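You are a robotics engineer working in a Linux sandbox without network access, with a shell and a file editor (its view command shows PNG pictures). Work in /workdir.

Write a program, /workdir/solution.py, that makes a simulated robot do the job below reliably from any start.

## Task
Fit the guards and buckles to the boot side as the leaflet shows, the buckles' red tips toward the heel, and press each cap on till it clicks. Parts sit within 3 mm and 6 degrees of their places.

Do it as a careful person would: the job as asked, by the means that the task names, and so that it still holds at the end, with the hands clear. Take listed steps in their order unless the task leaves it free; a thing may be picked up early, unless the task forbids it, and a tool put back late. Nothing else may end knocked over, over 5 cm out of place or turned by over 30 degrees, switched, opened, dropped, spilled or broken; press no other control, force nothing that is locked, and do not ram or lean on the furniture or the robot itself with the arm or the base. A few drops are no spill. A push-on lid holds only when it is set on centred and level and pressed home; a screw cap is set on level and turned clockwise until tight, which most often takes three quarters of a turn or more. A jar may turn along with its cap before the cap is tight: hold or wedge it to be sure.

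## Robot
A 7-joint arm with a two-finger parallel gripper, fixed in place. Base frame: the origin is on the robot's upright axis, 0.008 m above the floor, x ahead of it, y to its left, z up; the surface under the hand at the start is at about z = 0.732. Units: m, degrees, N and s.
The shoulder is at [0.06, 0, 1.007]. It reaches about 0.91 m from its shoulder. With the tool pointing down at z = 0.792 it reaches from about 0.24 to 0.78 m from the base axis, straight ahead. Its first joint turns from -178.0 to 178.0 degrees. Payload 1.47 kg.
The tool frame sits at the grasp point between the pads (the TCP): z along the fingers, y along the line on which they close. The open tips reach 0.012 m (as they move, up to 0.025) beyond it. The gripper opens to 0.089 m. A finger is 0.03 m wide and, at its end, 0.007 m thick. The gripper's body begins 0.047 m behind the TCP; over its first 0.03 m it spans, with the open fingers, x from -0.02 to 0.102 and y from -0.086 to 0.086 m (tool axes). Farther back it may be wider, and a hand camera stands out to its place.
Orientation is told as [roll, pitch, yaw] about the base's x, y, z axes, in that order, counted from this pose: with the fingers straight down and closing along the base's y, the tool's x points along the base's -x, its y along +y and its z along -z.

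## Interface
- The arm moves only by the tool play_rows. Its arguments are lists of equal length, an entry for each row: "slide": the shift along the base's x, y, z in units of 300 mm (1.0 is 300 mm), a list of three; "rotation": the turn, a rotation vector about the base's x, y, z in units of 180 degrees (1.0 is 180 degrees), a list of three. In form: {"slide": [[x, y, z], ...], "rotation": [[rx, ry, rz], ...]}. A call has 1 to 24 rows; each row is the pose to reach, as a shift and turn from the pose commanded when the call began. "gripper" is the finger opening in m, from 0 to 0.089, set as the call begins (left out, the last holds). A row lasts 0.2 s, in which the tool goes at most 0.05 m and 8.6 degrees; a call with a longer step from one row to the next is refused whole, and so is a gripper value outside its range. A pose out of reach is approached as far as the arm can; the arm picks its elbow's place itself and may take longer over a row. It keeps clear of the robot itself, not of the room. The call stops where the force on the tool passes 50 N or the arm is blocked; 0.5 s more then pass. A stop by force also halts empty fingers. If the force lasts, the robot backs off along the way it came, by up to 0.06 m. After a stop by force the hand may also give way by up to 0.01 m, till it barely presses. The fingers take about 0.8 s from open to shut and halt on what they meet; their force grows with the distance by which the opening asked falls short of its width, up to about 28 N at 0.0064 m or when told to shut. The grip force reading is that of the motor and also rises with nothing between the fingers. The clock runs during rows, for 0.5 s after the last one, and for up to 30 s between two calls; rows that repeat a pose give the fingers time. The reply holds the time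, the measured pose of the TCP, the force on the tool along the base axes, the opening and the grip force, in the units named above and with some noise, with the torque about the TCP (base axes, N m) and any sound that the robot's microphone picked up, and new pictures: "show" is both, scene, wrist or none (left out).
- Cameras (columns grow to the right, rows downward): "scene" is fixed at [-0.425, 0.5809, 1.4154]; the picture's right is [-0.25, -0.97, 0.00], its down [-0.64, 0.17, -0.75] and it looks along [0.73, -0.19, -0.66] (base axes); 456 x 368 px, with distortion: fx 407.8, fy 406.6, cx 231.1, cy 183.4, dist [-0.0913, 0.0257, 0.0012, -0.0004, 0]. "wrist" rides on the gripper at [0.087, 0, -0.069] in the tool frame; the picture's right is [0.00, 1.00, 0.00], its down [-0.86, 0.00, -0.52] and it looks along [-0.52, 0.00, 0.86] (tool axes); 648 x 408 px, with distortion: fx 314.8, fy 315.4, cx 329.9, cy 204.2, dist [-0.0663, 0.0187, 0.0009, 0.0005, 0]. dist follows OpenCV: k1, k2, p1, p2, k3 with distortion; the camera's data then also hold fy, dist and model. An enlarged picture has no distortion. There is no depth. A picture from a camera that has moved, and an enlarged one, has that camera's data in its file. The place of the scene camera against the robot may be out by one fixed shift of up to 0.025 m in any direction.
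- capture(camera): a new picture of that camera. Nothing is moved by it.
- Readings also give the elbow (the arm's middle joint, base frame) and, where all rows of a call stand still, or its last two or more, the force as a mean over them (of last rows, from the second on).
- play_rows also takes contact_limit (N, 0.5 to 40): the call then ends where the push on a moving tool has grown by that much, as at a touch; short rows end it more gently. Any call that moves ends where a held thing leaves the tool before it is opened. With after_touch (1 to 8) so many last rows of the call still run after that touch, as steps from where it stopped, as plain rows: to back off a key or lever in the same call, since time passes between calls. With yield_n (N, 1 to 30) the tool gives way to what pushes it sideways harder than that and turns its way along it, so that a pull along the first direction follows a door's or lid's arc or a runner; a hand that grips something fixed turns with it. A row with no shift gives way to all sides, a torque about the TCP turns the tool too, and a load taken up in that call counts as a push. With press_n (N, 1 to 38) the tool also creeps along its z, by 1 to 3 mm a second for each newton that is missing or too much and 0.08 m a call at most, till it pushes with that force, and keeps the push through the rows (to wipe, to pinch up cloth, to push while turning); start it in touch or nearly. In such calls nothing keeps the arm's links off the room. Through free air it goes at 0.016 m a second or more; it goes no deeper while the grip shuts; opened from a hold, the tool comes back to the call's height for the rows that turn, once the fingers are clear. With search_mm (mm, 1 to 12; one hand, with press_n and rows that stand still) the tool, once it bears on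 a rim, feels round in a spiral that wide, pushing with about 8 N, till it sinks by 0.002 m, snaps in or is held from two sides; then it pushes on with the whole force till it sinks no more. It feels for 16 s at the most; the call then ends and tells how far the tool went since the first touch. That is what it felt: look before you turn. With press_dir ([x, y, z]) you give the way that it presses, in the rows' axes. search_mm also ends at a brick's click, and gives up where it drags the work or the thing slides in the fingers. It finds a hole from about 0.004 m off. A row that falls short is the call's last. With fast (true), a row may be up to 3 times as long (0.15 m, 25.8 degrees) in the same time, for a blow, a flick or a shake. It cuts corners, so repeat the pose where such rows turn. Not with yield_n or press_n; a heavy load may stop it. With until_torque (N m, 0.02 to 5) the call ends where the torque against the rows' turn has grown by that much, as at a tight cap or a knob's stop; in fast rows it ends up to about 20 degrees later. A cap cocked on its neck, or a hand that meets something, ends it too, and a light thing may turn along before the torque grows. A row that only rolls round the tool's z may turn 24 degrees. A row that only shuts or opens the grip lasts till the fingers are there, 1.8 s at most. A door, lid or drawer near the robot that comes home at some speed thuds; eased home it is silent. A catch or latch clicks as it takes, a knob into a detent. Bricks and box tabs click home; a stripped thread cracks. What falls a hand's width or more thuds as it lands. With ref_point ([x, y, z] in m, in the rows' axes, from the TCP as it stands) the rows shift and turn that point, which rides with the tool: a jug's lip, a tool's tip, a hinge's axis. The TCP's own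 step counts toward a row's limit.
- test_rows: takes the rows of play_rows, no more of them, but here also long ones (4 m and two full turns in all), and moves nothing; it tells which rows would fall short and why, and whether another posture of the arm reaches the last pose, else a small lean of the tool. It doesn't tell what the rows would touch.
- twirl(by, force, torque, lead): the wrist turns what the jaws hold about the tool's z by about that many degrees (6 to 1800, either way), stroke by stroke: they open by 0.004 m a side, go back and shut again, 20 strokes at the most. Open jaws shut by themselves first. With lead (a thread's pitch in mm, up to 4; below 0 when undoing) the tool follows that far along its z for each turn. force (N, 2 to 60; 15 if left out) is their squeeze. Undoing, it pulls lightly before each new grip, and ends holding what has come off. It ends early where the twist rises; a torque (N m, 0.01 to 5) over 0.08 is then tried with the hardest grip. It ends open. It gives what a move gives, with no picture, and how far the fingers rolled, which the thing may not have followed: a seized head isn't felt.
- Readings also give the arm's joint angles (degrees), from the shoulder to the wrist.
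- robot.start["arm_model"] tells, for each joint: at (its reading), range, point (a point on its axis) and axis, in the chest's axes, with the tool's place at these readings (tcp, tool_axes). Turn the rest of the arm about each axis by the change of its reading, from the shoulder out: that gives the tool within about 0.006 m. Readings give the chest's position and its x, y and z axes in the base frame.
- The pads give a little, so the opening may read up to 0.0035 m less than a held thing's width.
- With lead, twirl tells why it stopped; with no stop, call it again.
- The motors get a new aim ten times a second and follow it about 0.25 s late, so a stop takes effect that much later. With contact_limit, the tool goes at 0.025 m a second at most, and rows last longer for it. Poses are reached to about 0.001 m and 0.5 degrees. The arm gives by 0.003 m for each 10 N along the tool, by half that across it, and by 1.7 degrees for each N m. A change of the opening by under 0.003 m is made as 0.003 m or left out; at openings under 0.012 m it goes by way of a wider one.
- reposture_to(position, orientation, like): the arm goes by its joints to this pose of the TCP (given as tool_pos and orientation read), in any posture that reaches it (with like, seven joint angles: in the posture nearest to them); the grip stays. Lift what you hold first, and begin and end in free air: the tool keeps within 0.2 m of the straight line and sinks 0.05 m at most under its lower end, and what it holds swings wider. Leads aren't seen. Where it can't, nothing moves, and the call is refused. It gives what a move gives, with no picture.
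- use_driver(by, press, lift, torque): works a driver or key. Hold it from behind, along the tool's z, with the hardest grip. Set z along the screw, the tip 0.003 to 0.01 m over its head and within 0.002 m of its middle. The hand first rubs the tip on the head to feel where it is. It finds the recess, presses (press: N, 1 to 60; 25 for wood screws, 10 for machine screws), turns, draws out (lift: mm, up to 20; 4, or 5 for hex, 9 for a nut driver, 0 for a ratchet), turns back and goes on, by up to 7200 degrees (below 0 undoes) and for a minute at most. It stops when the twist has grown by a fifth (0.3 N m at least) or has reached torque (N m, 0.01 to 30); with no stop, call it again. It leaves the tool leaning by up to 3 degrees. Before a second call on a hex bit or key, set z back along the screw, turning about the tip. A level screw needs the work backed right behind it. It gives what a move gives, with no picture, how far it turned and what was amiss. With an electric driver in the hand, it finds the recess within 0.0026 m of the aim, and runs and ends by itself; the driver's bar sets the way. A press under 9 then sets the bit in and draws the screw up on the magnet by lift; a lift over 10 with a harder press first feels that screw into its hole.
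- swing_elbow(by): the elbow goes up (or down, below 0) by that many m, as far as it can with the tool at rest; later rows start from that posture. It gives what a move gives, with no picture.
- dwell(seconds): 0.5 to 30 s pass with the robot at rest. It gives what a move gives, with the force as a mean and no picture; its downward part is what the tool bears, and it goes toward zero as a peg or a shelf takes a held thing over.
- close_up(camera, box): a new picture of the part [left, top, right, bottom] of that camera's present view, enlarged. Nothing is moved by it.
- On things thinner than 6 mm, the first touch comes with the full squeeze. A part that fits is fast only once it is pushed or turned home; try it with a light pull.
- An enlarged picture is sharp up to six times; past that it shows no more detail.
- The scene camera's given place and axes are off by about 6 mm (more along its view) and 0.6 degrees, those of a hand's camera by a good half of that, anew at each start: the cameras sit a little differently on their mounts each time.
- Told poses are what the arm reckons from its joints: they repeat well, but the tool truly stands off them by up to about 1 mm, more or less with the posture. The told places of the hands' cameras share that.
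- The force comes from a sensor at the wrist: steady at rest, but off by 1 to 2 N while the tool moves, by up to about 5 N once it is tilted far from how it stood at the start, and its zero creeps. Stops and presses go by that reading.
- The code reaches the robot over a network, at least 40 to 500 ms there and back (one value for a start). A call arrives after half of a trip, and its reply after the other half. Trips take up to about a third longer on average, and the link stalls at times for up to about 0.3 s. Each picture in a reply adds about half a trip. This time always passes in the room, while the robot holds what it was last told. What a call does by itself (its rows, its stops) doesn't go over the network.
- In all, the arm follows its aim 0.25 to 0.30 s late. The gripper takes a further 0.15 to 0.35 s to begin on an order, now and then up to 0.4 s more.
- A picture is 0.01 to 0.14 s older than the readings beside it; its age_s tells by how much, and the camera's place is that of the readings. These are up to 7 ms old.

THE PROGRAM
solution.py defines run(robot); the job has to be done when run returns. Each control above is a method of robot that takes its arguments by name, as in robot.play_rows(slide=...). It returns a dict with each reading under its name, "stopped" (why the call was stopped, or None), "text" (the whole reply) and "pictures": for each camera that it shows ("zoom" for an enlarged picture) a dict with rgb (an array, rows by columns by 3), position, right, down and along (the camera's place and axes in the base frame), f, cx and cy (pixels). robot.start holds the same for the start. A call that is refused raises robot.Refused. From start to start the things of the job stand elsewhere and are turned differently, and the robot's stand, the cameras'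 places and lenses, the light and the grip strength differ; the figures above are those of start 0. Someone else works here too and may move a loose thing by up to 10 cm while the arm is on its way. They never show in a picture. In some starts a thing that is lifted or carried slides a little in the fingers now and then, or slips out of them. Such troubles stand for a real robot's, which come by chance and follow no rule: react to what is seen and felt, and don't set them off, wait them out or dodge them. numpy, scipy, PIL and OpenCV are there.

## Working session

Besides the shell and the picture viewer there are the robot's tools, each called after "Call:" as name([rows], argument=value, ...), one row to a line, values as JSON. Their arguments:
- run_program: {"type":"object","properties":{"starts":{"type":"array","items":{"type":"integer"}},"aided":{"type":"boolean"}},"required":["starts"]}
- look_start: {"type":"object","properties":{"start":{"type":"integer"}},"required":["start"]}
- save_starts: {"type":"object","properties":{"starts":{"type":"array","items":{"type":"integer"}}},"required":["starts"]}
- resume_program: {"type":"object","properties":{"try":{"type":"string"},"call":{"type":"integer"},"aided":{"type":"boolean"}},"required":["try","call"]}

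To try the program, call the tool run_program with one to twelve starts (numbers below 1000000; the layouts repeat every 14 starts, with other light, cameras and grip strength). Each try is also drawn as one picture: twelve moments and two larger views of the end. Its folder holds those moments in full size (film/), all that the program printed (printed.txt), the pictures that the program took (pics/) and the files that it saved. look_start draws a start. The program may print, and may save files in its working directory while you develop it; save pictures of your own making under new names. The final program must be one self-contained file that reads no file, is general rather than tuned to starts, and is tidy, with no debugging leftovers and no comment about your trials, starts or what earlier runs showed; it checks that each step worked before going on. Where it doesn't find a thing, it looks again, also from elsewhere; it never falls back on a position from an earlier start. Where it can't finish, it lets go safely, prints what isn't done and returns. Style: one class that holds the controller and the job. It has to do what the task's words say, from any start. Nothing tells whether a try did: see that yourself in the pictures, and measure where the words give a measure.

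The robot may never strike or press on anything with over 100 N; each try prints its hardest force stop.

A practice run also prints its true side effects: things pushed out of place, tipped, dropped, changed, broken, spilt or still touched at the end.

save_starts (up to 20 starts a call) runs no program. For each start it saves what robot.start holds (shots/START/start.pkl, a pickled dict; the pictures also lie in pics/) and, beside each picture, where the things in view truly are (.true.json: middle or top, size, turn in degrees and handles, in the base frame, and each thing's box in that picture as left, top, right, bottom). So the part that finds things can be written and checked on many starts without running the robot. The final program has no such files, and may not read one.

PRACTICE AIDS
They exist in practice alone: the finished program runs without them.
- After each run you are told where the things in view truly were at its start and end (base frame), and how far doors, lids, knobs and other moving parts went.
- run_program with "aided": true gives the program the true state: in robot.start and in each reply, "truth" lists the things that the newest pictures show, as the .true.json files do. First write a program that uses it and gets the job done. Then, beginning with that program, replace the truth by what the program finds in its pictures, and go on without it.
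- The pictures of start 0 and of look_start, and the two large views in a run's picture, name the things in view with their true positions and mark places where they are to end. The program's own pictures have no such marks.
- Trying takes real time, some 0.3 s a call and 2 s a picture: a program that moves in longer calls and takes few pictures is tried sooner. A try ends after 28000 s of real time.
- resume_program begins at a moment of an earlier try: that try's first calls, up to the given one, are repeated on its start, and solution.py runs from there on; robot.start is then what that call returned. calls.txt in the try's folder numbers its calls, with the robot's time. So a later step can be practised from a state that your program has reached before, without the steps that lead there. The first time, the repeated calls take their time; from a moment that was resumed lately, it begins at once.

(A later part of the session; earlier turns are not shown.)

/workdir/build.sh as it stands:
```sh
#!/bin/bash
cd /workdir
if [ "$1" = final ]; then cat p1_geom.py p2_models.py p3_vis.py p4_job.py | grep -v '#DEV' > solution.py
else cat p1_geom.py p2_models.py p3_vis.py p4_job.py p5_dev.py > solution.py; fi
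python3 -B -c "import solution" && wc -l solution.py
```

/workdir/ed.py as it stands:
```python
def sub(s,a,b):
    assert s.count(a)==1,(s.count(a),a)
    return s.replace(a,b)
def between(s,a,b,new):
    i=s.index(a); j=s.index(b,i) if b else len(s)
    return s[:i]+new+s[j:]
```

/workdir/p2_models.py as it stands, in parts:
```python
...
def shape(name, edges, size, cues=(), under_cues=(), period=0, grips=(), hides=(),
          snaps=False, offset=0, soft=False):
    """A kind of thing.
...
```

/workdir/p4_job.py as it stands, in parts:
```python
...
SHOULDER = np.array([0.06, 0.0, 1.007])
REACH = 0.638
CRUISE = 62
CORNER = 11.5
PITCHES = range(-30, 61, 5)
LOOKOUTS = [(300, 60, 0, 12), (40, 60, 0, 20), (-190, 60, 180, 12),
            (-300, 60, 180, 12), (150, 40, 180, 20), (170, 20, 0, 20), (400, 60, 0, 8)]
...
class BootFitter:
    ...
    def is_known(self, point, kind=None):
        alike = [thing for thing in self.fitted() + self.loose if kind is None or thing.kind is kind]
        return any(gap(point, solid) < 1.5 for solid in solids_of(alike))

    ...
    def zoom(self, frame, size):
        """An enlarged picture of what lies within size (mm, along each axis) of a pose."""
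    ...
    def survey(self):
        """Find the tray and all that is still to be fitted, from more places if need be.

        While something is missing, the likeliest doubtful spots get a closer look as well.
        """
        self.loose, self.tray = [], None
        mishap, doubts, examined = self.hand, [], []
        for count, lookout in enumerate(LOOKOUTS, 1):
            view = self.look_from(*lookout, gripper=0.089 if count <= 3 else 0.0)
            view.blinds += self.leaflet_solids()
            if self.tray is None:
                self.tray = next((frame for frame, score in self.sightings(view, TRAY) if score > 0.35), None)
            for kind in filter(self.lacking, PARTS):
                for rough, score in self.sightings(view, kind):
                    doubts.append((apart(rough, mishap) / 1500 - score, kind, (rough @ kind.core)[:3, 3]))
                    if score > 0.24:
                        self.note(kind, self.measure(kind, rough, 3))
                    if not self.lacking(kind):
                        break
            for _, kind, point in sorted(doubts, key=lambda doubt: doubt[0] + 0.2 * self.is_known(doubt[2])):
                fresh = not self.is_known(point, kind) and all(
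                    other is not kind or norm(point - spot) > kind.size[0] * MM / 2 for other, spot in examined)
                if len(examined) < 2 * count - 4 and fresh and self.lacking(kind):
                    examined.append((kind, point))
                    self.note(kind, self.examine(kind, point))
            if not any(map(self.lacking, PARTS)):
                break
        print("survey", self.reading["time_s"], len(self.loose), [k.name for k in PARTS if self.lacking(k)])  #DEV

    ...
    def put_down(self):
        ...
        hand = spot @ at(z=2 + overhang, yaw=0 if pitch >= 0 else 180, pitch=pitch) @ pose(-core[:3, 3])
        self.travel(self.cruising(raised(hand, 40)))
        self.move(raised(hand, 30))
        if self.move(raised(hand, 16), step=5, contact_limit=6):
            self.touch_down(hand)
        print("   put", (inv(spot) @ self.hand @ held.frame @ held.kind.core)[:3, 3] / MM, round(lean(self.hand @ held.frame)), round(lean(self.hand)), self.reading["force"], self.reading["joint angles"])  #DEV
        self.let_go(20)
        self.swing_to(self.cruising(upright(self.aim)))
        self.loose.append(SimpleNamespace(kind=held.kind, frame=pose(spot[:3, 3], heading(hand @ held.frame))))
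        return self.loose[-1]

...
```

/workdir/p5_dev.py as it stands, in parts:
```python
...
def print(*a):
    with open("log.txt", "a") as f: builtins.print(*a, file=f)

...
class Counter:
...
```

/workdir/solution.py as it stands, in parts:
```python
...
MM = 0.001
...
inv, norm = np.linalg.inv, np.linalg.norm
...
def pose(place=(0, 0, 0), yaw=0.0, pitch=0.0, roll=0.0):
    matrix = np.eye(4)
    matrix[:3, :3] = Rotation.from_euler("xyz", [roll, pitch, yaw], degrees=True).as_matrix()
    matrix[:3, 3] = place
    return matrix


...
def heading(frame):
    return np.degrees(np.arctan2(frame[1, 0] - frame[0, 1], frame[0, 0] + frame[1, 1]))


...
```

```bash
cd /workdir && python3 - <<'P'
from ed import *
s=open('p4_job.py').read()
s=sub(s,"""                fresh = not self.is_known(point, kind) and all(
                    other is not kind or norm(point - spot) > kind.size[0] * MM / 2 for other, spot in examined)
""","""                distances = [norm(point - spot) / MM for other, spot in examined if other is kind]
                fresh = not self.is_known(point, kind) and all(d > kind.size[0] / 2 for d in distances)
""")
s=sub(s,"""        self.loose.append(SimpleNamespace(kind=held.kind, frame=pose(spot[:3, 3], heading(hand @ held.frame))))
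""","""        frame = pose(spot[:3, 3], heading(hand @ held.frame))
        self.loose.append(SimpleNamespace(kind=held.kind, frame=frame))
""")
s=sub(s,"""REACH = 0.638
CRUISE = 62
CORNER = 11.5
PITCHES = range(-30, 61, 5)
LOOKOUTS""","""REACH = 0.638                # from the shoulder to the wrist, m
CRUISE = 62                  # the TCP's least height over the boot side as it travels, mm
CORNER = 11.5                # from the fingers' middle to a grip by their corners, mm
PITCHES = range(-30, 61, 5)  # slants of the hand at which its tips are its lowest part
# Places for the camera over the board: x, y, yaw, pitch.
LOOKOUTS""")
open('p4_job.py','w').write(s)
P
./build.sh final; awk 'length>110{print FNR": "$0}' solution.py; grep -n "print(\|open(\|DEV\|trace\|pickle\|truth\|TODO" solution.py; echo ---; grep -n "#" solution.py | grep -v -- "-----"; python3 - <<'P'
import ast,collections,re
src=open('/workdir/solution.py').read(); t=ast.parse(src)
words=collections.Counter(re.findall(r'\w+',src))
defs=[n.name for n in ast.walk(t) if isinstance(n,(ast.FunctionDef,ast.ClassDef))]+[x.id for n in t.body if isinstance(n,ast.Assign) for x in ast.walk(n) if isinstance(x,ast.Name) and isinstance(x.ctx,ast.Store)]
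print('unused:',[d for d in defs if words[d]<2])
for f in ast.walk(t):
    if isinstance(f,ast.FunctionDef):
        st={x.id for x in ast.walk(f) if isinstance(x,ast.Name) and isinstance(x.ctx,ast.Store)}|{a.arg for a in f.args.args}
        ld={x.id for x in ast.walk(f) if isinstance(x,ast.Name) and isinstance(x.ctx,ast.Load)}
        u=st-ld-{'_','self'}
        if u: print(f.name,u)
print('classes',[n.name for n in t.body if isinstance(n,ast.ClassDef)])
P
python3 -c "import solution"; md5sum solution.py
```

```text
1164 solution.py
1131:                print(f"{trouble}; looking again")
1153:            print(f"stopping: {trouble}")
1158:                print(f"not done: {seat.name}")
1160:                print(f"pressed, but no click was heard: {seat.name}")
---
92:# An edge sample is a row: point, tangent, outward normal, rounding, shows, shade.
93:# shows: when it can be seen, by whether the thing's top and the wall beside it face the camera.
94:# shade: +1 if the picture gets lighter along the normal, -1 if darker, 0 if either.
159:# The board's frame: the foot of the ankle post, x toward the toe, y up the shaft.
481:            merit *= 0.7  # a bare underside has few edges, so other things resemble it sooner
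531:# The hand's frame is the told orientation at the TCP: z up the fingers, the camera toward -x.
534:REACH = 0.638                # from the shoulder to the wrist, m
535:CRUISE = 62                  # the TCP's least height over the boot side as it travels, mm
536:CORNER = 11.5                # from the fingers' middle to a grip by their corners, mm
537:PITCHES = range(-30, 61, 5)  # slants of the hand at which its tips are its lowest part
538:# Places for the camera over the board: x, y, yaw, pitch.
unused: ['__init__']
classes ['BootFitter']
776a891e82ee1d7d729464d7ffe3df5b  solution.py
```

Call:
run_program(starts=[5001,5002,5003,5004,5005,5006,5007,5008,5009,5010,5012,5013])

```text
start 5001: the program ran to its end; ended at 1048 s after 621 calls; force stops 0; side effects: none; picture: runs/039_start5001/film.png
truly, at the start (base frame, m): blue heel guard middle [0.473, 0.35, 0.742], turned 176.0 degrees; white toe slider middle [0.563, 0.525, 0.742], turned -48.0 degrees; lever buckle middle [0.343, 0.215, 0.742], turned 94.0 degrees; lever buckle middle [0.318, 0.412, 0.742], turned 130.0 degrees; lever buckle middle [0.438, 0.49, 0.742], turned -66.0 degrees; yellow ankle pad middle [0.725, -0.193, 0.739], turned 17.0 degrees; grey ankle disc middle [0.851, -0.26, 0.74], turned 3.0 degrees; brass rivet cap middle [0.553, -0.197, 0.744], turned -84.0 degrees; brass rivet cap middle [0.557, -0.239, 0.744], turned -84.0 degrees; brass rivet cap middle [0.561, -0.282, 0.744], turned -84.0 degrees; brass rivet cap middle [0.565, -0.325, 0.744], turned -84.0 degrees; brass rivet cap middle [0.596, -0.192, 0.744], turned -84.0 degrees; brass rivet cap middle [0.6, -0.235, 0.744], turned -84.0 degrees; brass rivet cap middle [0.604, -0.278, 0.744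], turned -84.0 degrees; brass rivet cap middle [0.608, -0.321, 0.744], turned -84.0 degrees; brass rivet cap middle [0.638, -0.188, 0.744], turned -84.0 degrees
truly, at the end (base frame, m): blue heel guard middle [0.424, 0.143, 0.76], turned 104.0 degrees; white toe slider middle [0.464, -0.019, 0.76], turned -76.0 degrees; lever buckle middle [0.652, 0.173, 0.76], turned -76.0 degrees; lever buckle middle [0.606, 0.161, 0.76], turned -76.0 degrees; lever buckle middle [0.559, 0.149, 0.76], turned -76.0 degrees; yellow ankle pad middle [0.494, 0.126, 0.757], turned 18.0 degrees; grey ankle disc middle [0.493, 0.125, 0.766], turned 63.0 degrees; brass rivet cap middle [0.43, 0.117, 0.761], turned 131.0 degrees; brass rivet cap middle [0.599, 0.188, 0.761], turned 36.0 degrees; brass rivet cap middle [0.552, 0.176, 0.761], turned 5.0 degrees; brass rivet cap middle [0.645, 0.2, 0.761], turned 140.0 degrees; brass rivet cap middle [0.613, 0.134, 0.761], turned 125.0 degrees; brass rivet cap middle [0.566, 0.122, 0.761], turned 140.0 degrees; brass rivet cap middle [0.416, 0.17, 0.761], turned 154.0 degrees; brass rivet cap middle [0.659, 0.146, 0.761], turned 43.0 degrees; red ankle cap middle [0.494, 0.126, 0.776], turned 8.0 degrees
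the brass cap slipped out of the fingers; looking again
the brass cap slipped out of the fingers; looking again
the yellow ankle pad isn't seen in the fingers; looking again
the fingers missed the grey ankle disc; looking again

start 5002: the program ran to its end; ended at 707 s after 482 calls; force stops 0; side effects: none; picture: runs/039_start5002/film.png
truly, at the start (base frame, m): blue heel guard middle [0.065, 0.556, 0.738], turned 83.0 degrees; white toe slider middle [0.406, 0.694, 0.738], turned 106.0 degrees; lever buckle middle [0.168, 0.499, 0.739], turned 53.0 degrees; lever buckle middle [0.109, 0.634, 0.739], turned 124.0 degrees; lever buckle middle [0.088, 0.435, 0.739], turned -84.0 degrees; yellow ankle pad middle [0.619, 0.188, 0.735], turned -163.0 degrees; grey ankle disc middle [0.77, 0.134, 0.736], turned -64.0 degrees; brass rivet cap middle [0.47, 0.083, 0.74], turned -62.0 degrees; brass rivet cap middle [0.49, 0.045, 0.74], turned -62.0 degrees; brass rivet cap middle [0.51, 0.007, 0.74], turned -62.0 degrees; brass rivet cap middle [0.531, -0.031, 0.74], turned -62.0 degrees; brass rivet cap middle [0.508, 0.103, 0.74], turned -62.0 degrees; brass rivet cap middle [0.528, 0.065, 0.74], turned -62.0 degrees; brass rivet cap middle [0.548, 0.027, 0.74], turned -62.0 degrees; brass rivet cap middle [0.569, -0.011, 0.74], turned -62.0 degrees; brass rivet cap middle [0.545, 0.123, 0.74], turned -62.0 degrees
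truly, at the end (base frame, m): blue heel guard middle [0.204, 0.359, 0.756], turned 127.0 degrees; white toe slider middle [0.305, 0.226, 0.756], turned -52.0 degrees; lever buckle middle [0.403, 0.477, 0.757], turned -52.0 degrees; lever buckle middle [0.327, 0.418, 0.757], turned -52.0 degrees; lever buckle middle [0.364, 0.447, 0.757], turned -52.0 degrees; grey ankle disc middle [0.276, 0.371, 0.762], turned -89.0 degrees; brass rivet cap middle [0.282, 0.256, 0.758], turned 29.0 degrees; brass rivet cap middle [0.22, 0.338, 0.758], turned -165.0 degrees; brass rivet cap middle [0.347, 0.469, 0.758], turned 58.0 degrees; brass rivet cap middle [0.309, 0.44, 0.758], turned 29.0 degrees; brass rivet cap middle [0.385, 0.499, 0.758], turned 161.0 degrees; brass rivet cap middle [0.382, 0.425, 0.758], turned 150.0 degrees; brass rivet cap middle [0.344, 0.395, 0.758], turned 155.0 degrees; brass rivet cap middle [0.187, 0.381, 0.758], turned 161.0 degrees; brass rivet cap middle [0.42, 0.454, 0.758], turned 119.0 degrees; red ankle cap middle [0.276, 0.371, 0.773], turned 45.0 degrees

start 5003: the program ran to its end; ended at 712 s after 488 calls; force stops 0; side effects: none; picture: runs/039_start5003/film.png
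truly, at the start (base frame, m): blue heel guard middle [0.553, 0.26, 0.737], turned -115.0 degrees; white toe slider middle [0.65, 0.386, 0.737], turned 87.0 degrees; lever buckle middle [0.599, 0.175, 0.738], turned 86.0 degrees; lever buckle middle [0.497, 0.187, 0.738], turned -33.0 degrees; lever buckle middle [0.359, 0.214, 0.738], turned -104.0 degrees; yellow ankle pad middle [0.637, -0.304, 0.734], turned 61.0 degrees; grey ankle disc middle [0.5, -0.369, 0.735], turned -21.0 degrees; brass rivet cap middle [0.335, -0.275, 0.739], turned -123.0 degrees; brass rivet cap middle [0.312, -0.311, 0.739], turned -123.0 degrees; brass rivet cap middle [0.289, -0.347, 0.739], turned -123.0 degrees; brass rivet cap middle [0.266, -0.383, 0.739], turned -123.0 degrees; brass rivet cap middle [0.371, -0.298, 0.739], turned -123.0 degrees; brass rivet cap middle [0.348, -0.334, 0.739], turned -123.0 degrees; brass rivet cap middle [0.325, -0.37, 0.739], turned -123.0 degrees; brass rivet cap middle [0.302, -0.407, 0.739], turned -123.0 degrees; brass rivet cap middle [0.408, -0.321, 0.739], turned -123.0 degrees
truly, at the end (base frame, m): blue heel guard middle [0.382, 0.084, 0.755], turned -103.0 degrees; white toe slider middle [0.342, -0.077, 0.755], turned 77.0 degrees; lever buckle middle [0.505, 0.026, 0.756], turned -103.0 degrees; lever buckle middle [0.598, 0.004, 0.756], turned -103.0 degrees; lever buckle middle [0.55, 0.014, 0.756], turned -103.0 degrees; yellow ankle pad middle [0.436, 0.036, 0.752], turned 87.0 degrees; grey ankle disc middle [0.436, 0.036, 0.761], turned 24.0 degrees; brass rivet cap middle [0.351, -0.042, 0.757], turned -18.0 degrees; brass rivet cap middle [0.375, 0.058, 0.757], turned 134.0 degrees; brass rivet cap middle [0.558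, 0.042, 0.757], turned 13.0 degrees; brass rivet cap middle [0.511, 0.053, 0.757], turned -17.0 degrees; brass rivet cap middle [0.334, -0.114, 0.757], turned 88.0 degrees; brass rivet cap middle [0.604, 0.031, 0.757], turned 114.0 degrees; brass rivet cap middle [0.545, -0.013, 0.757], turned 103.0 degrees; brass rivet cap middle [0.498, -0.002, 0.757], turned 117.0 degrees; brass rivet cap middle [0.388, 0.111, 0.757], turned 116.0 degrees

start 5004: the program ran to its end; ended at 1026 s after 615 calls; force stops 0; side effects: none; picture: runs/039_start5004/film.png
truly, at the start (base frame, m): blue heel guard middle [0.097, 0.533, 0.744], turned -149.0 degrees; white toe slider middle [0.246, 0.716, 0.744], turned -47.0 degrees; lever buckle middle [0.215, 0.43, 0.744], turned 85.0 degrees; lever buckle middle [0.064, 0.608, 0.744], turned -14.0 degrees; lever buckle middle [0.279, 0.568, 0.744], turned 8.0 degrees; yellow ankle pad middle [0.758, -0.013, 0.741], turned -19.0 degrees; grey ankle disc middle [0.593, 0.197, 0.742], turned -86.0 degrees; brass rivet cap middle [0.414, 0.036, 0.746], turned -47.0 degrees; brass rivet cap middle [0.443, 0.005, 0.746], turned -47.0 degrees; brass rivet cap middle [0.473, -0.026, 0.746], turned -47.0 degrees; brass rivet cap middle [0.502, -0.057, 0.746], turned -47.0 degrees; brass rivet cap middle [0.445, 0.066, 0.746], turned -47.0 degrees; brass rivet cap middle [0.475, 0.035, 0.746], turned -47.0 degrees; brass rivet cap middle [0.504, 0.003, 0.746], turned -47.0 degrees; brass rivet cap middle [0.534, -0.028, 0.746], turned -47.0 degrees; brass rivet cap middle [0.476, 0.095, 0.746], turned -47.0 degrees
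truly, at the end (base frame, m): blue heel guard middle [0.259, 0.318, 0.762], turned 127.0 degrees; white toe slider middle [0.358, 0.184, 0.762], turned -53.0 degrees; lever buckle middle [0.458, 0.433, 0.762], turned -53.0 degrees; lever buckle middle [0.382, 0.375, 0.762], turned -53.0 degrees; lever buckle middle [0.421, 0.404, 0.762], turned -53.0 degrees; grey ankle disc middle [0.33, 0.329, 0.768], turned -56.0 degrees; brass rivet cap middle [0.242, 0.34, 0.764], turned 88.0 degrees; brass rivet cap middle [0.475, 0.41, 0.764], turned 84.0 degrees; brass rivet cap middle [0.437, 0.381, 0.764], turned -169.0 degrees; brass rivet cap middle [0.399, 0.352, 0.764], turned -166.0 degrees; brass rivet cap middle [0.442, 0.455, 0.764], turned 178.0 degrees; brass rivet cap middle [0.403, 0.426, 0.764], turned -177.0 degrees; brass rivet cap middle [0.365, 0.397, 0.764], turned -17.0 degrees; brass rivet cap middle [0.335, 0.214, 0.764], turned -167.0 degrees; brass rivet cap middle [0.274, 0.297, 0.764], turned 12.0 degrees; red ankle cap middle [0.33, 0.329, 0.778], turned 45.0 degrees
the white toe slider slipped out of the fingers; looking again
the white toe slider isn't where it was; looking again
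the buckle slipped out of the fingers; looking again
the brass cap slipped out of the fingers; looking again

start 5005: the program ran to its end; ended at 837 s after 557 calls; force stops 0; side effects: none; picture: runs/039_start5005/film.png
truly, at the start (base frame, m): blue heel guard middle [0.123, 0.552, 0.739], turned 168.0 degrees; white toe slider middle [0.18, 0.442, 0.739], turned 117.0 degrees; lever buckle middle [0.289, 0.612, 0.739], turned -98.0 degrees; lever buckle middle [0.205, 0.688, 0.739], turned -59.0 degrees; lever buckle middle [0.318, 0.497, 0.739], turned -83.0 degrees; yellow ankle pad middle [0.689, 0.284, 0.736], turned -35.0 degrees; grey ankle disc middle [0.874, 0.239, 0.737], turned -79.0 degrees; brass rivet cap middle [0.55, 0.105, 0.741], turned -63.0 degrees; brass rivet cap middle [0.569, 0.067, 0.741], turned -63.0 degrees; brass rivet cap middle [0.588, 0.029, 0.741], turned -63.0 degrees; brass rivet cap middle [0.607, -0.01, 0.741], turned -63.0 degrees; brass rivet cap middle [0.588, 0.125, 0.741], turned -63.0 degrees; brass rivet cap middle [0.607, 0.086, 0.741], turned -63.0 degrees; brass rivet cap middle [0.627, 0.048, 0.741], turned -63.0 degrees; brass rivet cap middle [0.646, 0.009, 0.741], turned -63.0 degrees; brass rivet cap middle [0.627, 0.144, 0.741], turned -63.0 degrees
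truly, at the end (base frame, m): blue heel guard middle [0.328, 0.331, 0.757], turned 134.0 degrees; white toe slider middle [0.443, 0.21, 0.757], turned 134.0 degrees; lever buckle middle [0.479, 0.434, 0.757], turned -46.0 degrees; lever buckle middle [0.443, 0.402, 0.757], turned -47.0 degrees; lever buckle middle [0.514, 0.468, 0.757], turned -46.0 degrees; yellow ankle pad middle [0.398, 0.35, 0.754], turned -19.0 degrees; grey ankle disc middle [0.398, 0.35, 0.763], turned 10.0 degrees; brass rivet cap middle [0.417, 0.236, 0.758], turned -47.0 degrees; brass rivet cap middle [0.347, 0.312, 0.758], turned 162.0 degrees; brass rivet cap middle [0.46, 0.455, 0.758], turned 132.0 degrees; brass rivet cap middle [0.425, 0.422, 0.758], turned -20.0 degrees; brass rivet cap middle [0.468, 0.183, 0.758], turned 131.0 degrees; brass rivet cap middle [0.494, 0.489, 0.758], turned -34.0 degrees; brass rivet cap middle [0.498, 0.415, 0.758], turned 144.0 degrees; brass rivet cap middle [0.464, 0.382, 0.758], turned 162.0 degrees; brass rivet cap middle [0.309, 0.351, 0.758], turned 36.0 degrees
the brass cap slipped out of the fingers; looking again
the buckle isn't where it was; looking again

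start 5006: the program ran to its end; ended at 687 s after 483 calls; force stops 0; side effects: none; picture: runs/039_start5006/film.png
truly, at the start (base frame, m): blue heel guard middle [0.049, 0.749, 0.751], turned 135.0 degrees; white toe slider middle [0.061, 0.511, 0.751], turned -89.0 degrees; lever buckle middle [0.154, 0.596, 0.751], turned 168.0 degrees; lever buckle middle [0.216, 0.755, 0.751], turned -102.0 degrees; lever buckle middle [-0.002, 0.576, 0.751], turned 26.0 degrees; yellow ankle pad middle [0.591, 0.304, 0.748], turned -60.0 degrees; grey ankle disc middle [0.677, 0.231, 0.749], turned 158.0 degrees; brass rivet cap middle [0.425, 0.159, 0.753], turned -33.0 degrees; brass rivet cap middle [0.461, 0.136, 0.753], turned -33.0 degrees; brass rivet cap middle [0.497, 0.112, 0.753], turned -33.0 degrees; brass rivet cap middle [0.533, 0.089, 0.753], turned -33.0 degrees; brass rivet cap middle [0.449, 0.195, 0.753], turned -33.0 degrees; brass rivet cap middle [0.485, 0.172, 0.753], turned -33.0 degrees; brass rivet cap middle [0.521, 0.148, 0.753], turned -33.0 degrees; brass rivet cap middle [0.557, 0.125, 0.753], turned -33.0 degrees; brass rivet cap middle [0.472, 0.231, 0.753], turned -33.0 degrees
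truly, at the end (base frame, m): blue heel guard middle [0.184, 0.421, 0.769], turned 135.0 degrees; white toe slider middle [0.301, 0.302, 0.769], turned -46.0 degrees; lever buckle middle [0.368, 0.561, 0.769], turned -46.0 degrees; lever buckle middle [0.3, 0.493, 0.769], turned -45.0 degrees; lever buckle middle [0.334, 0.527, 0.769], turned -46.0 degrees; grey ankle disc middle [0.254, 0.441, 0.775], turned -158.0 degrees; brass rivet cap middle [0.165, 0.44, 0.771], turned 72.0 degrees; brass rivet cap middle [0.388, 0.541, 0.771], turned -167.0 degrees; brass rivet cap middle [0.353, 0.507, 0.771], turned -168.0 degrees; brass rivet cap middle [0.319, 0.474, 0.771], turned 177.0 degrees; brass rivet cap middle [0.348, 0.581, 0.771], turned 12.0 degrees; brass rivet cap middle [0.314, 0.547, 0.771], turned -167.0 degrees; brass rivet cap middle [0.28, 0.514, 0.771], turned -3.0 degrees; brass rivet cap middle [0.275, 0.328, 0.771], turned 131.0 degrees; brass rivet cap middle [0.203, 0.402, 0.771], turned 132.0 degrees; red ankle cap middle [0.255, 0.441, 0.785], turned 57.0 degrees

start 5007: the program ran to its end; ended at 654 s after 469 calls; force stops 0; side effects: none; picture: runs/039_start5007/film.png
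truly, at the start (base frame, m): blue heel guard middle [0.113, 0.529, 0.753], turned -159.0 degrees; white toe slider middle [0.244, 0.609, 0.753], turned -172.0 degrees; lever buckle middle [0.416, 0.655, 0.754], turned 16.0 degrees; lever buckle middle [0.237, 0.486, 0.754], turned -53.0 degrees; lever buckle middle [0.17, 0.424, 0.754], turned 139.0 degrees; yellow ankle pad middle [0.616, 0.151, 0.75], turned -121.0 degrees; grey ankle disc middle [0.711, 0.035, 0.751], turned 128.0 degrees; brass rivet cap middle [0.467, 0.001, 0.755], turned -54.0 degrees; brass rivet cap middle [0.492, -0.034, 0.755], turned -54.0 degrees; brass rivet cap middle [0.517, -0.068, 0.755], turned -54.0 degrees; brass rivet cap middle [0.542, -0.103, 0.755], turned -54.0 degrees; brass rivet cap middle [0.502, 0.026, 0.755], turned -54.0 degrees; brass rivet cap middle [0.527, -0.008, 0.755], turned -54.0 degrees; brass rivet cap middle [0.552, -0.043, 0.755], turned -54.0 degrees; brass rivet cap middle [0.577, -0.078, 0.755], turned -54.0 degrees; brass rivet cap middle [0.536, 0.052, 0.755], turned -54.0 degrees
truly, at the end (base frame, m): blue heel guard middle [0.272, 0.299, 0.771], turned 128.0 degrees; white toe slider middle [0.375, 0.167, 0.771], turned 128.0 degrees; lever buckle middle [0.394, 0.358, 0.772], turned -52.0 degrees; lever buckle middle [0.47, 0.418, 0.772], turned -52.0 degrees; lever buckle middle [0.432, 0.389, 0.772], turned -52.0 degrees; yellow ankle pad middle [0.344, 0.311, 0.768], turned -90.0 degrees; grey ankle disc middle [0.344, 0.311, 0.777], turned 173.0 degrees; brass rivet cap middle [0.255, 0.32, 0.773], turned 79.0 degrees; brass rivet cap middle [0.487, 0.396, 0.773], turned -175.0 degrees; brass rivet cap middle [0.449, 0.366, 0.773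], turned -174.0 degrees; brass rivet cap middle [0.412, 0.336, 0.773], turned -143.0 degrees; brass rivet cap middle [0.398, 0.138, 0.773], turned 125.0 degrees; brass rivet cap middle [0.452, 0.44, 0.773], turned 171.0 degrees; brass rivet cap middle [0.415, 0.41, 0.773], turned 170.0 degrees; brass rivet cap middle [0.377, 0.38, 0.773], turned -10.0 degrees; brass rivet cap middle [0.352, 0.196, 0.773], turned -174.0 degrees

start 5008: the program ran to its end; ended at 686 s after 458 calls; force stops 0; side effects: none; picture: runs/039_start5008/film.png
truly, at the start (base frame, m): blue heel guard middle [0.365, 0.317, 0.742], turned -81.0 degrees; white toe slider middle [0.513, 0.326, 0.742], turned -35.0 degrees; lever buckle middle [0.477, 0.45, 0.743], turned 0.0 degrees; lever buckle middle [0.369, 0.448, 0.743], turned 80.0 degrees; lever buckle middle [0.528, 0.538, 0.743], turned -4.0 degrees; yellow ankle pad middle [0.53, -0.097, 0.739], turned 131.0 degrees; grey ankle disc middle [0.683, -0.226, 0.74], turned 52.0 degrees; brass rivet cap middle [0.339, -0.119, 0.744], turned -88.0 degrees; brass rivet cap middle [0.34, -0.162, 0.744], turned -88.0 degrees; brass rivet cap middle [0.342, -0.205, 0.744], turned -88.0 degrees; brass rivet cap middle [0.343, -0.248, 0.744], turned -88.0 degrees; brass rivet cap middle [0.382, -0.117, 0.744], turned -88.0 degrees; brass rivet cap middle [0.383, -0.16, 0.744], turned -88.0 degrees; brass rivet cap middle [0.385, -0.203, 0.744], turned -88.0 degrees; brass rivet cap middle [0.386, -0.246, 0.744], turned -88.0 degrees; brass rivet cap middle [0.424, -0.115, 0.744], turned -88.0 degrees
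truly, at the end (base frame, m): blue heel guard middle [0.332, 0.194, 0.76], turned -84.0 degrees; white toe slider middle [0.348, 0.027, 0.76], turned -84.0 degrees; lever buckle middle [0.515, 0.183, 0.761], turned -84.0 degrees; lever buckle middle [0.562, 0.187, 0.761], turned -84.0 degrees; lever buckle middle [0.467, 0.178, 0.761], turned -84.0 degrees; yellow ankle pad middle [0.399, 0.165, 0.757], turned 161.0 degrees; grey ankle disc middle [0.399, 0.165, 0.766], turned 97.0 degrees; brass rivet cap middle [0.329, 0.22, 0.762], turned 32.0 degrees; brass rivet cap middle [0.565, 0.159, 0.762], turned 152.0 degrees; brass rivet cap middle [0.518, 0.155, 0.762], turned 157.0 degrees; brass rivet cap middle [0.47, 0.15, 0.762], turned 138.0 degrees; brass rivet cap middle [0.351, -0.01, 0.762], turned -179.0 degrees; brass rivet cap middle [0.56, 0.215, 0.762], turned 137.0 degrees; brass rivet cap middle [0.512, 0.21, 0.762], turned 151.0 degrees; brass rivet cap middle [0.464, 0.206, 0.762], turned 2.0 degrees; brass rivet cap middle [0.344, 0.064, 0.762], turned 109.0 degrees

start 5009: the program ran to its end; ended at 854 s after 546 calls; force stops 0; side effects: none; picture: runs/039_start5009/film.png
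truly, at the start (base frame, m): blue heel guard middle [0.358, 0.345, 0.752], turned 172.0 degrees; white toe slider middle [0.504, 0.179, 0.752], turned 172.0 degrees; lever buckle middle [0.47, 0.302, 0.752], turned -179.0 degrees; lever buckle middle [0.477, 0.41, 0.752], turned 169.0 degrees; lever buckle middle [0.574, 0.33, 0.752], turned -166.0 degrees; yellow ankle pad middle [0.574, -0.464, 0.749], turned -87.0 degrees; grey ankle disc middle [0.349, -0.495, 0.75], turned -134.0 degrees; brass rivet cap middle [0.428, -0.244, 0.754], turned -97.0 degrees; brass rivet cap middle [0.423, -0.287, 0.754], turned -97.0 degrees; brass rivet cap middle [0.417, -0.329, 0.754], turned -97.0 degrees; brass rivet cap middle [0.412, -0.372, 0.754], turned -97.0 degrees; brass rivet cap middle [0.471, -0.249, 0.754], turned -97.0 degrees; brass rivet cap middle [0.465, -0.292, 0.754], turned -97.0 degrees; brass rivet cap middle [0.46, -0.335, 0.754], turned -97.0 degrees; brass rivet cap middle [0.454, -0.377, 0.754], turned -97.0 degrees; brass rivet cap middle [0.513, -0.255, 0.754], turned -97.0 degrees
truly, at the end (base frame, m): blue heel guard middle [0.35, 0.058, 0.77], turned 94.0 degrees; white toe slider middle [0.359, -0.108, 0.77], turned 93.0 degrees; lever buckle middle [0.58, 0.043, 0.77], turned -87.0 degrees; lever buckle middle [0.485, 0.038, 0.77], turned -87.0 degrees; lever buckle middle [0.533, 0.04, 0.77], turned -88.0 degrees; yellow ankle pad middle [0.416, 0.027, 0.767], turned 2.0 degrees; grey ankle disc middle [0.416, 0.027, 0.776], turned -74.0 degrees; brass rivet cap middle [0.357, -0.071, 0.772], turned 23.0 degrees; brass rivet cap middle [0.352, 0.032, 0.772], turned 158.0 degrees; brass rivet cap middle [0.531, 0.068, 0.772],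 turned 23.0 degrees; brass rivet cap middle [0.483, 0.065, 0.772], turned 8.0 degrees; brass rivet cap middle [0.361, -0.145, 0.772], turned 95.0 degrees; brass rivet cap middle [0.579, 0.071, 0.772], turned 127.0 degrees; brass rivet cap middle [0.534, 0.012, 0.772], turned 113.0 degrees; brass rivet cap middle [0.486, 0.01, 0.772], turned 127.0 degrees; brass rivet cap middle [0.349, 0.086, 0.772], turned 126.0 degrees
the grey ankle disc isn't where it was; looking again

start 5010: the program ran to its end; ended at 717 s after 495 calls; force stops 0; side effects: none; picture: runs/039_start5010/film.png
truly, at the start (base frame, m): blue heel guard middle [0.141, 0.499, 0.748], turned -110.0 degrees; white toe slider middle [0.155, 0.69, 0.748], turned 106.0 degrees; lever buckle middle [0.022, 0.481, 0.749], turned 57.0 degrees; lever buckle middle [0.259, 0.582, 0.749], turned 6.0 degrees; lever buckle middle [0.061, 0.586, 0.749], turned 84.0 degrees; yellow ankle pad middle [0.727, 0.226, 0.745], turned -173.0 degrees; grey ankle disc middle [0.701, 0.341, 0.746], turned 146.0 degrees; brass rivet cap middle [0.49, 0.115, 0.751], turned -14.0 degrees; brass rivet cap middle [0.532, 0.105, 0.751], turned -14.0 degrees; brass rivet cap middle [0.573, 0.095, 0.751], turned -14.0 degrees; brass rivet cap middle [0.615, 0.085, 0.751], turned -14.0 degrees; brass rivet cap middle [0.5, 0.157, 0.751], turned -14.0 degrees; brass rivet cap middle [0.542, 0.147, 0.751], turned -14.0 degrees; brass rivet cap middle [0.584, 0.137, 0.751], turned -14.0 degrees; brass rivet cap middle [0.625, 0.126, 0.751], turned -14.0 degrees; brass rivet cap middle [0.51, 0.199, 0.751], turned -14.0 degrees
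truly, at the end (base frame, m): blue heel guard middle [0.205, 0.351, 0.766], turned -42.0 degrees; white toe slider middle [0.328, 0.238, 0.766], turned 138.0 degrees; lever buckle middle [0.346, 0.467, 0.767], turned -42.0 degrees; lever buckle middle [0.378, 0.502, 0.767], turned -42.0 degrees; lever buckle middle [0.314, 0.431, 0.767], turned -42.0 degrees; yellow ankle pad middle [0.273, 0.375, 0.763], turned -128.0 degrees; grey ankle disc middle [0.273, 0.376, 0.772], turned 116.0 degrees; brass rivet cap middle [0.357, 0.521, 0.768], turned 134.0 degrees; brass rivet cap middle [0.399, 0.484, 0.768], turned -153.0 degrees; brass rivet cap middle [0.367, 0.448, 0.768], turned -150.0 degrees; brass rivet cap middle [0.335, 0.412, 0.768], turned -180.0 degrees; brass rivet cap middle [0.355, 0.214, 0.768], turned -136.0 degrees; brass rivet cap middle [0.224, 0.333, 0.768], turned -147.0 degrees; brass rivet cap middle [0.325, 0.485, 0.768], turned -149.0 degrees; brass rivet cap middle [0.293, 0.45, 0.768], turned 1.0 degrees; brass rivet cap middle [0.3, 0.264, 0.768], turned -163.0 degrees
the fingers didn't get down to the brass cap; looking again

start 5012: the program ran to its end; ended at 859 s after 482 calls; force stops 0; side effects: none; picture: runs/039_start5012/film.png
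truly, at the start (base frame, m): blue heel guard middle [0.04, 0.52, 0.754], turned -53.0 degrees; white toe slider middle [0.246, 0.7, 0.754], turned 112.0 degrees; lever buckle middle [0.118, 0.567, 0.754], turned -120.0 degrees; lever buckle middle [0.042, 0.699, 0.754], turned -154.0 degrees; lever buckle middle [0.186, 0.644, 0.754], turned -31.0 degrees; yellow ankle pad middle [0.664, 0.393, 0.751], turned -121.0 degrees; grey ankle disc middle [0.547, 0.366, 0.752], turned -57.0 degrees; brass rivet cap middle [0.455, 0.215, 0.756], turned -58.0 degrees; brass rivet cap middle [0.478, 0.179, 0.756], turned -58.0 degrees; brass rivet cap middle [0.501, 0.142, 0.756], turned -58.0 degrees; brass rivet cap middle [0.524, 0.106, 0.756], turned -58.0 degrees; brass rivet cap middle [0.491, 0.238, 0.756], turned -58.0 degrees; brass rivet cap middle [0.514, 0.202, 0.756], turned -58.0 degrees; brass rivet cap middle [0.537, 0.165, 0.756], turned -58.0 degrees; brass rivet cap middle [0.56, 0.129, 0.756], turned -58.0 degrees; brass rivet cap middle [0.527, 0.261, 0.756], turned -58.0 degrees
truly, at the end (base frame, m): blue heel guard middle [0.168, 0.419, 0.772], turned -40.0 degrees; white toe slider middle [0.294, 0.31, 0.772], turned -40.0 degrees; lever buckle middle [0.339, 0.575, 0.772], turned -40.0 degrees; lever buckle middle [0.276, 0.501, 0.772], turned -41.0 degrees; lever buckle middle [0.307, 0.538, 0.772], turned -40.0 degrees; yellow ankle pad middle [0.236, 0.446, 0.769], turned -151.0 degrees; grey ankle disc middle [0.236, 0.446, 0.778], turned -27.0 degrees; brass rivet cap middle [0.266, 0.334, 0.774], turned -42.0 degrees; brass rivet cap middle [0.188, 0.402, 0.774], turned -178.0 degrees; brass rivet cap middle [0.286, 0.557, 0.774],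 turned 76.0 degrees; brass rivet cap middle [0.255, 0.52, 0.774], turned 49.0 degrees; brass rivet cap middle [0.322, 0.287, 0.774], turned 137.0 degrees; brass rivet cap middle [0.317, 0.593, 0.774], turned 166.0 degrees; brass rivet cap middle [0.328, 0.52, 0.774], turned 152.0 degrees; brass rivet cap middle [0.297, 0.484, 0.774], turned 168.0 degrees; brass rivet cap middle [0.147, 0.437, 0.774], turned 138.0 degrees

start 5013: the program ran to its end; ended at 775 s after 573 calls; force stops 0; side effects: none; picture: runs/039_start5013/film.png
truly, at the start (base frame, m): blue heel guard middle [0.116, 0.475, 0.738], turned -88.0 degrees; white toe slider middle [0.244, 0.716, 0.738], turned 166.0 degrees; lever buckle middle [0.302, 0.624, 0.739], turned 122.0 degrees; lever buckle middle [0.414, 0.493, 0.739], turned -151.0 degrees; lever buckle middle [0.22, 0.568, 0.739], turned -154.0 degrees; yellow ankle pad middle [0.676, 0.169, 0.735], turned 94.0 degrees; grey ankle disc middle [0.812, 0.158, 0.736], turned -76.0 degrees; brass rivet cap middle [0.532, 0.06, 0.74], turned -55.0 degrees; brass rivet cap middle [0.556, 0.025, 0.74], turned -55.0 degrees; brass rivet cap middle [0.581, -0.01, 0.74], turned -55.0 degrees; brass rivet cap middle [0.606, -0.045, 0.74], turned -55.0 degrees; brass rivet cap middle [0.567, 0.085, 0.74], turned -55.0 degrees; brass rivet cap middle [0.592, 0.05, 0.74], turned -55.0 degrees; brass rivet cap middle [0.616, 0.014, 0.74], turned -55.0 degrees; brass rivet cap middle [0.641, -0.021, 0.74], turned -55.0 degrees; brass rivet cap middle [0.602, 0.11, 0.74], turned -55.0 degrees
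truly, at the end (base frame, m): blue heel guard middle [0.291, 0.281, 0.756], turned -53.0 degrees; white toe slider middle [0.391, 0.148, 0.756], turned 127.0 degrees; lever buckle middle [0.415, 0.338, 0.757], turned -53.0 degrees; lever buckle middle [0.491, 0.397, 0.757], turned -53.0 degrees; lever buckle middle [0.452, 0.367, 0.757], turned -52.0 degrees; yellow ankle pad middle [0.363, 0.292, 0.753], turned 124.0 degrees; grey ankle disc middle [0.363, 0.291, 0.762], turned 59.0 degrees; brass rivet cap middle [0.369, 0.177, 0.758], turned 34.0 degrees; brass rivet cap middle [0.307, 0.259, 0.758], turned -174.0 degrees; brass rivet cap middle [0.435, 0.39, 0.758], turned 66.0 degrees; brass rivet cap middle [0.397, 0.361, 0.758], turned 36.0 degrees; brass rivet cap middle [0.414, 0.118, 0.758], turned 137.0 degrees; brass rivet cap middle [0.473, 0.419, 0.758], turned 170.0 degrees; brass rivet cap middle [0.469, 0.345, 0.758], turned 155.0 degrees; brass rivet cap middle [0.431, 0.316, 0.758], turned 156.0 degrees; brass rivet cap middle [0.274, 0.302, 0.758], turned 169.0 degrees
the fingers didn't get down to the buckle; looking again
the buckle slipped out of the fingers; looking again
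the fingers missed the buckle; looking again
```

```bash
cd /workdir && for d in runs/039_start*; do echo "## $d"; cat $d/printed.txt; done; ls runs/039_start5001 runs/039_start5001/film; md5sum solution.py
```

```text
## runs/039_start5001
the brass cap slipped out of the fingers; looking again
the brass cap slipped out of the fingers; looking again
the yellow ankle pad isn't seen in the fingers; looking again
the fingers missed the grey ankle disc; looking again
## runs/039_start5002
## runs/039_start5003
## runs/039_start5004
the white toe slider slipped out of the fingers; looking again
the white toe slider isn't where it was; looking again
the buckle slipped out of the fingers; looking again
the brass cap slipped out of the fingers; looking again
## runs/039_start5005
the brass cap slipped out of the fingers; looking again
the buckle isn't where it was; looking again
## runs/039_start5006
## runs/039_start5007
## runs/039_start5008
## runs/039_start5009
the grey ankle disc isn't where it was; looking again
## runs/039_start5010
the fingers didn't get down to the brass cap; looking again
## runs/039_start5012
## runs/039_start5013
the fingers didn't get down to the buckle; looking again
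the buckle slipped out of the fingers; looking again
the fingers missed the buckle; looking again
runs/039_start5001:
calls.txt
film
film.png
pics
printed.txt
solution.py

runs/039_start5001/film:
00_0s.png
01_38s.png
02_68s.png
03_127s.png
04_188s.png
05_236s.png
06_331s.png
07_415s.png
08_591s.png
09_818s.png
10_910s.png
11_1048s.png
776a891e82ee1d7d729464d7ffe3df5b  solution.py
```

```bash
cd /workdir && cat > endview.py <<'P'
import cv2,glob,numpy as np,json,sys
A=[];B=[]
for d in sorted(glob.glob('runs/039_start*')):
    im=cv2.imread(sorted(glob.glob(d+'/film/*.png'))[-1])
    w=cv2.imread(sorted(glob.glob(d+'/pics/*wrist.png'))[-1])
    z=cv2.imread(sorted(glob.glob(d+'/pics/*zoom.png'))[-1])
    h=cv2.cvtColor(im,cv2.COLOR_BGR2HSV)
    m=((h[...,0]>14)&(h[...,0]<26)&(h[...,1]>90)&(h[...,2]>90)).astype(np.uint8)
    m=cv2.morphologyEx(m,cv2.MORPH_CLOSE,np.ones((5,5)))
    n,l,s,c=cv2.connectedComponentsWithStats(m)
    ok=[k for k in range(1,n) if s[k,1]+s[k,3]<im.shape[0]-3]
    k=max(ok,key=lambda k:s[k,4]); cx,cy=s[k,0]+s[k,2]//2,s[k,1]+s[k,3]//2
    t=cv2.resize(cv2.getRectSubPix(im,(200,110),(float(cx),float(cy))),(600,330),interpolation=cv2.INTER_CUBIC)
    cv2.putText(t,d[-4:],(4,22),0,.8,(0,0,255),2); A.append(t)
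    t=cv2.resize(w,(600,378)); t[-126:,-200:]=cv2.resize(z,(200,126))
    cv2.putText(t,d[-4:],(4,22),0,.8,(0,0,255),2); B.append(t)
for n,L in (('end_scene.png',A),('end_wrist.png',B)):
    cv2.imwrite(n,np.vstack([np.hstack(L[i:i+3]) for i in range(0,12,3)]))
P
python3 endview.py
```

```text
(no output)
```

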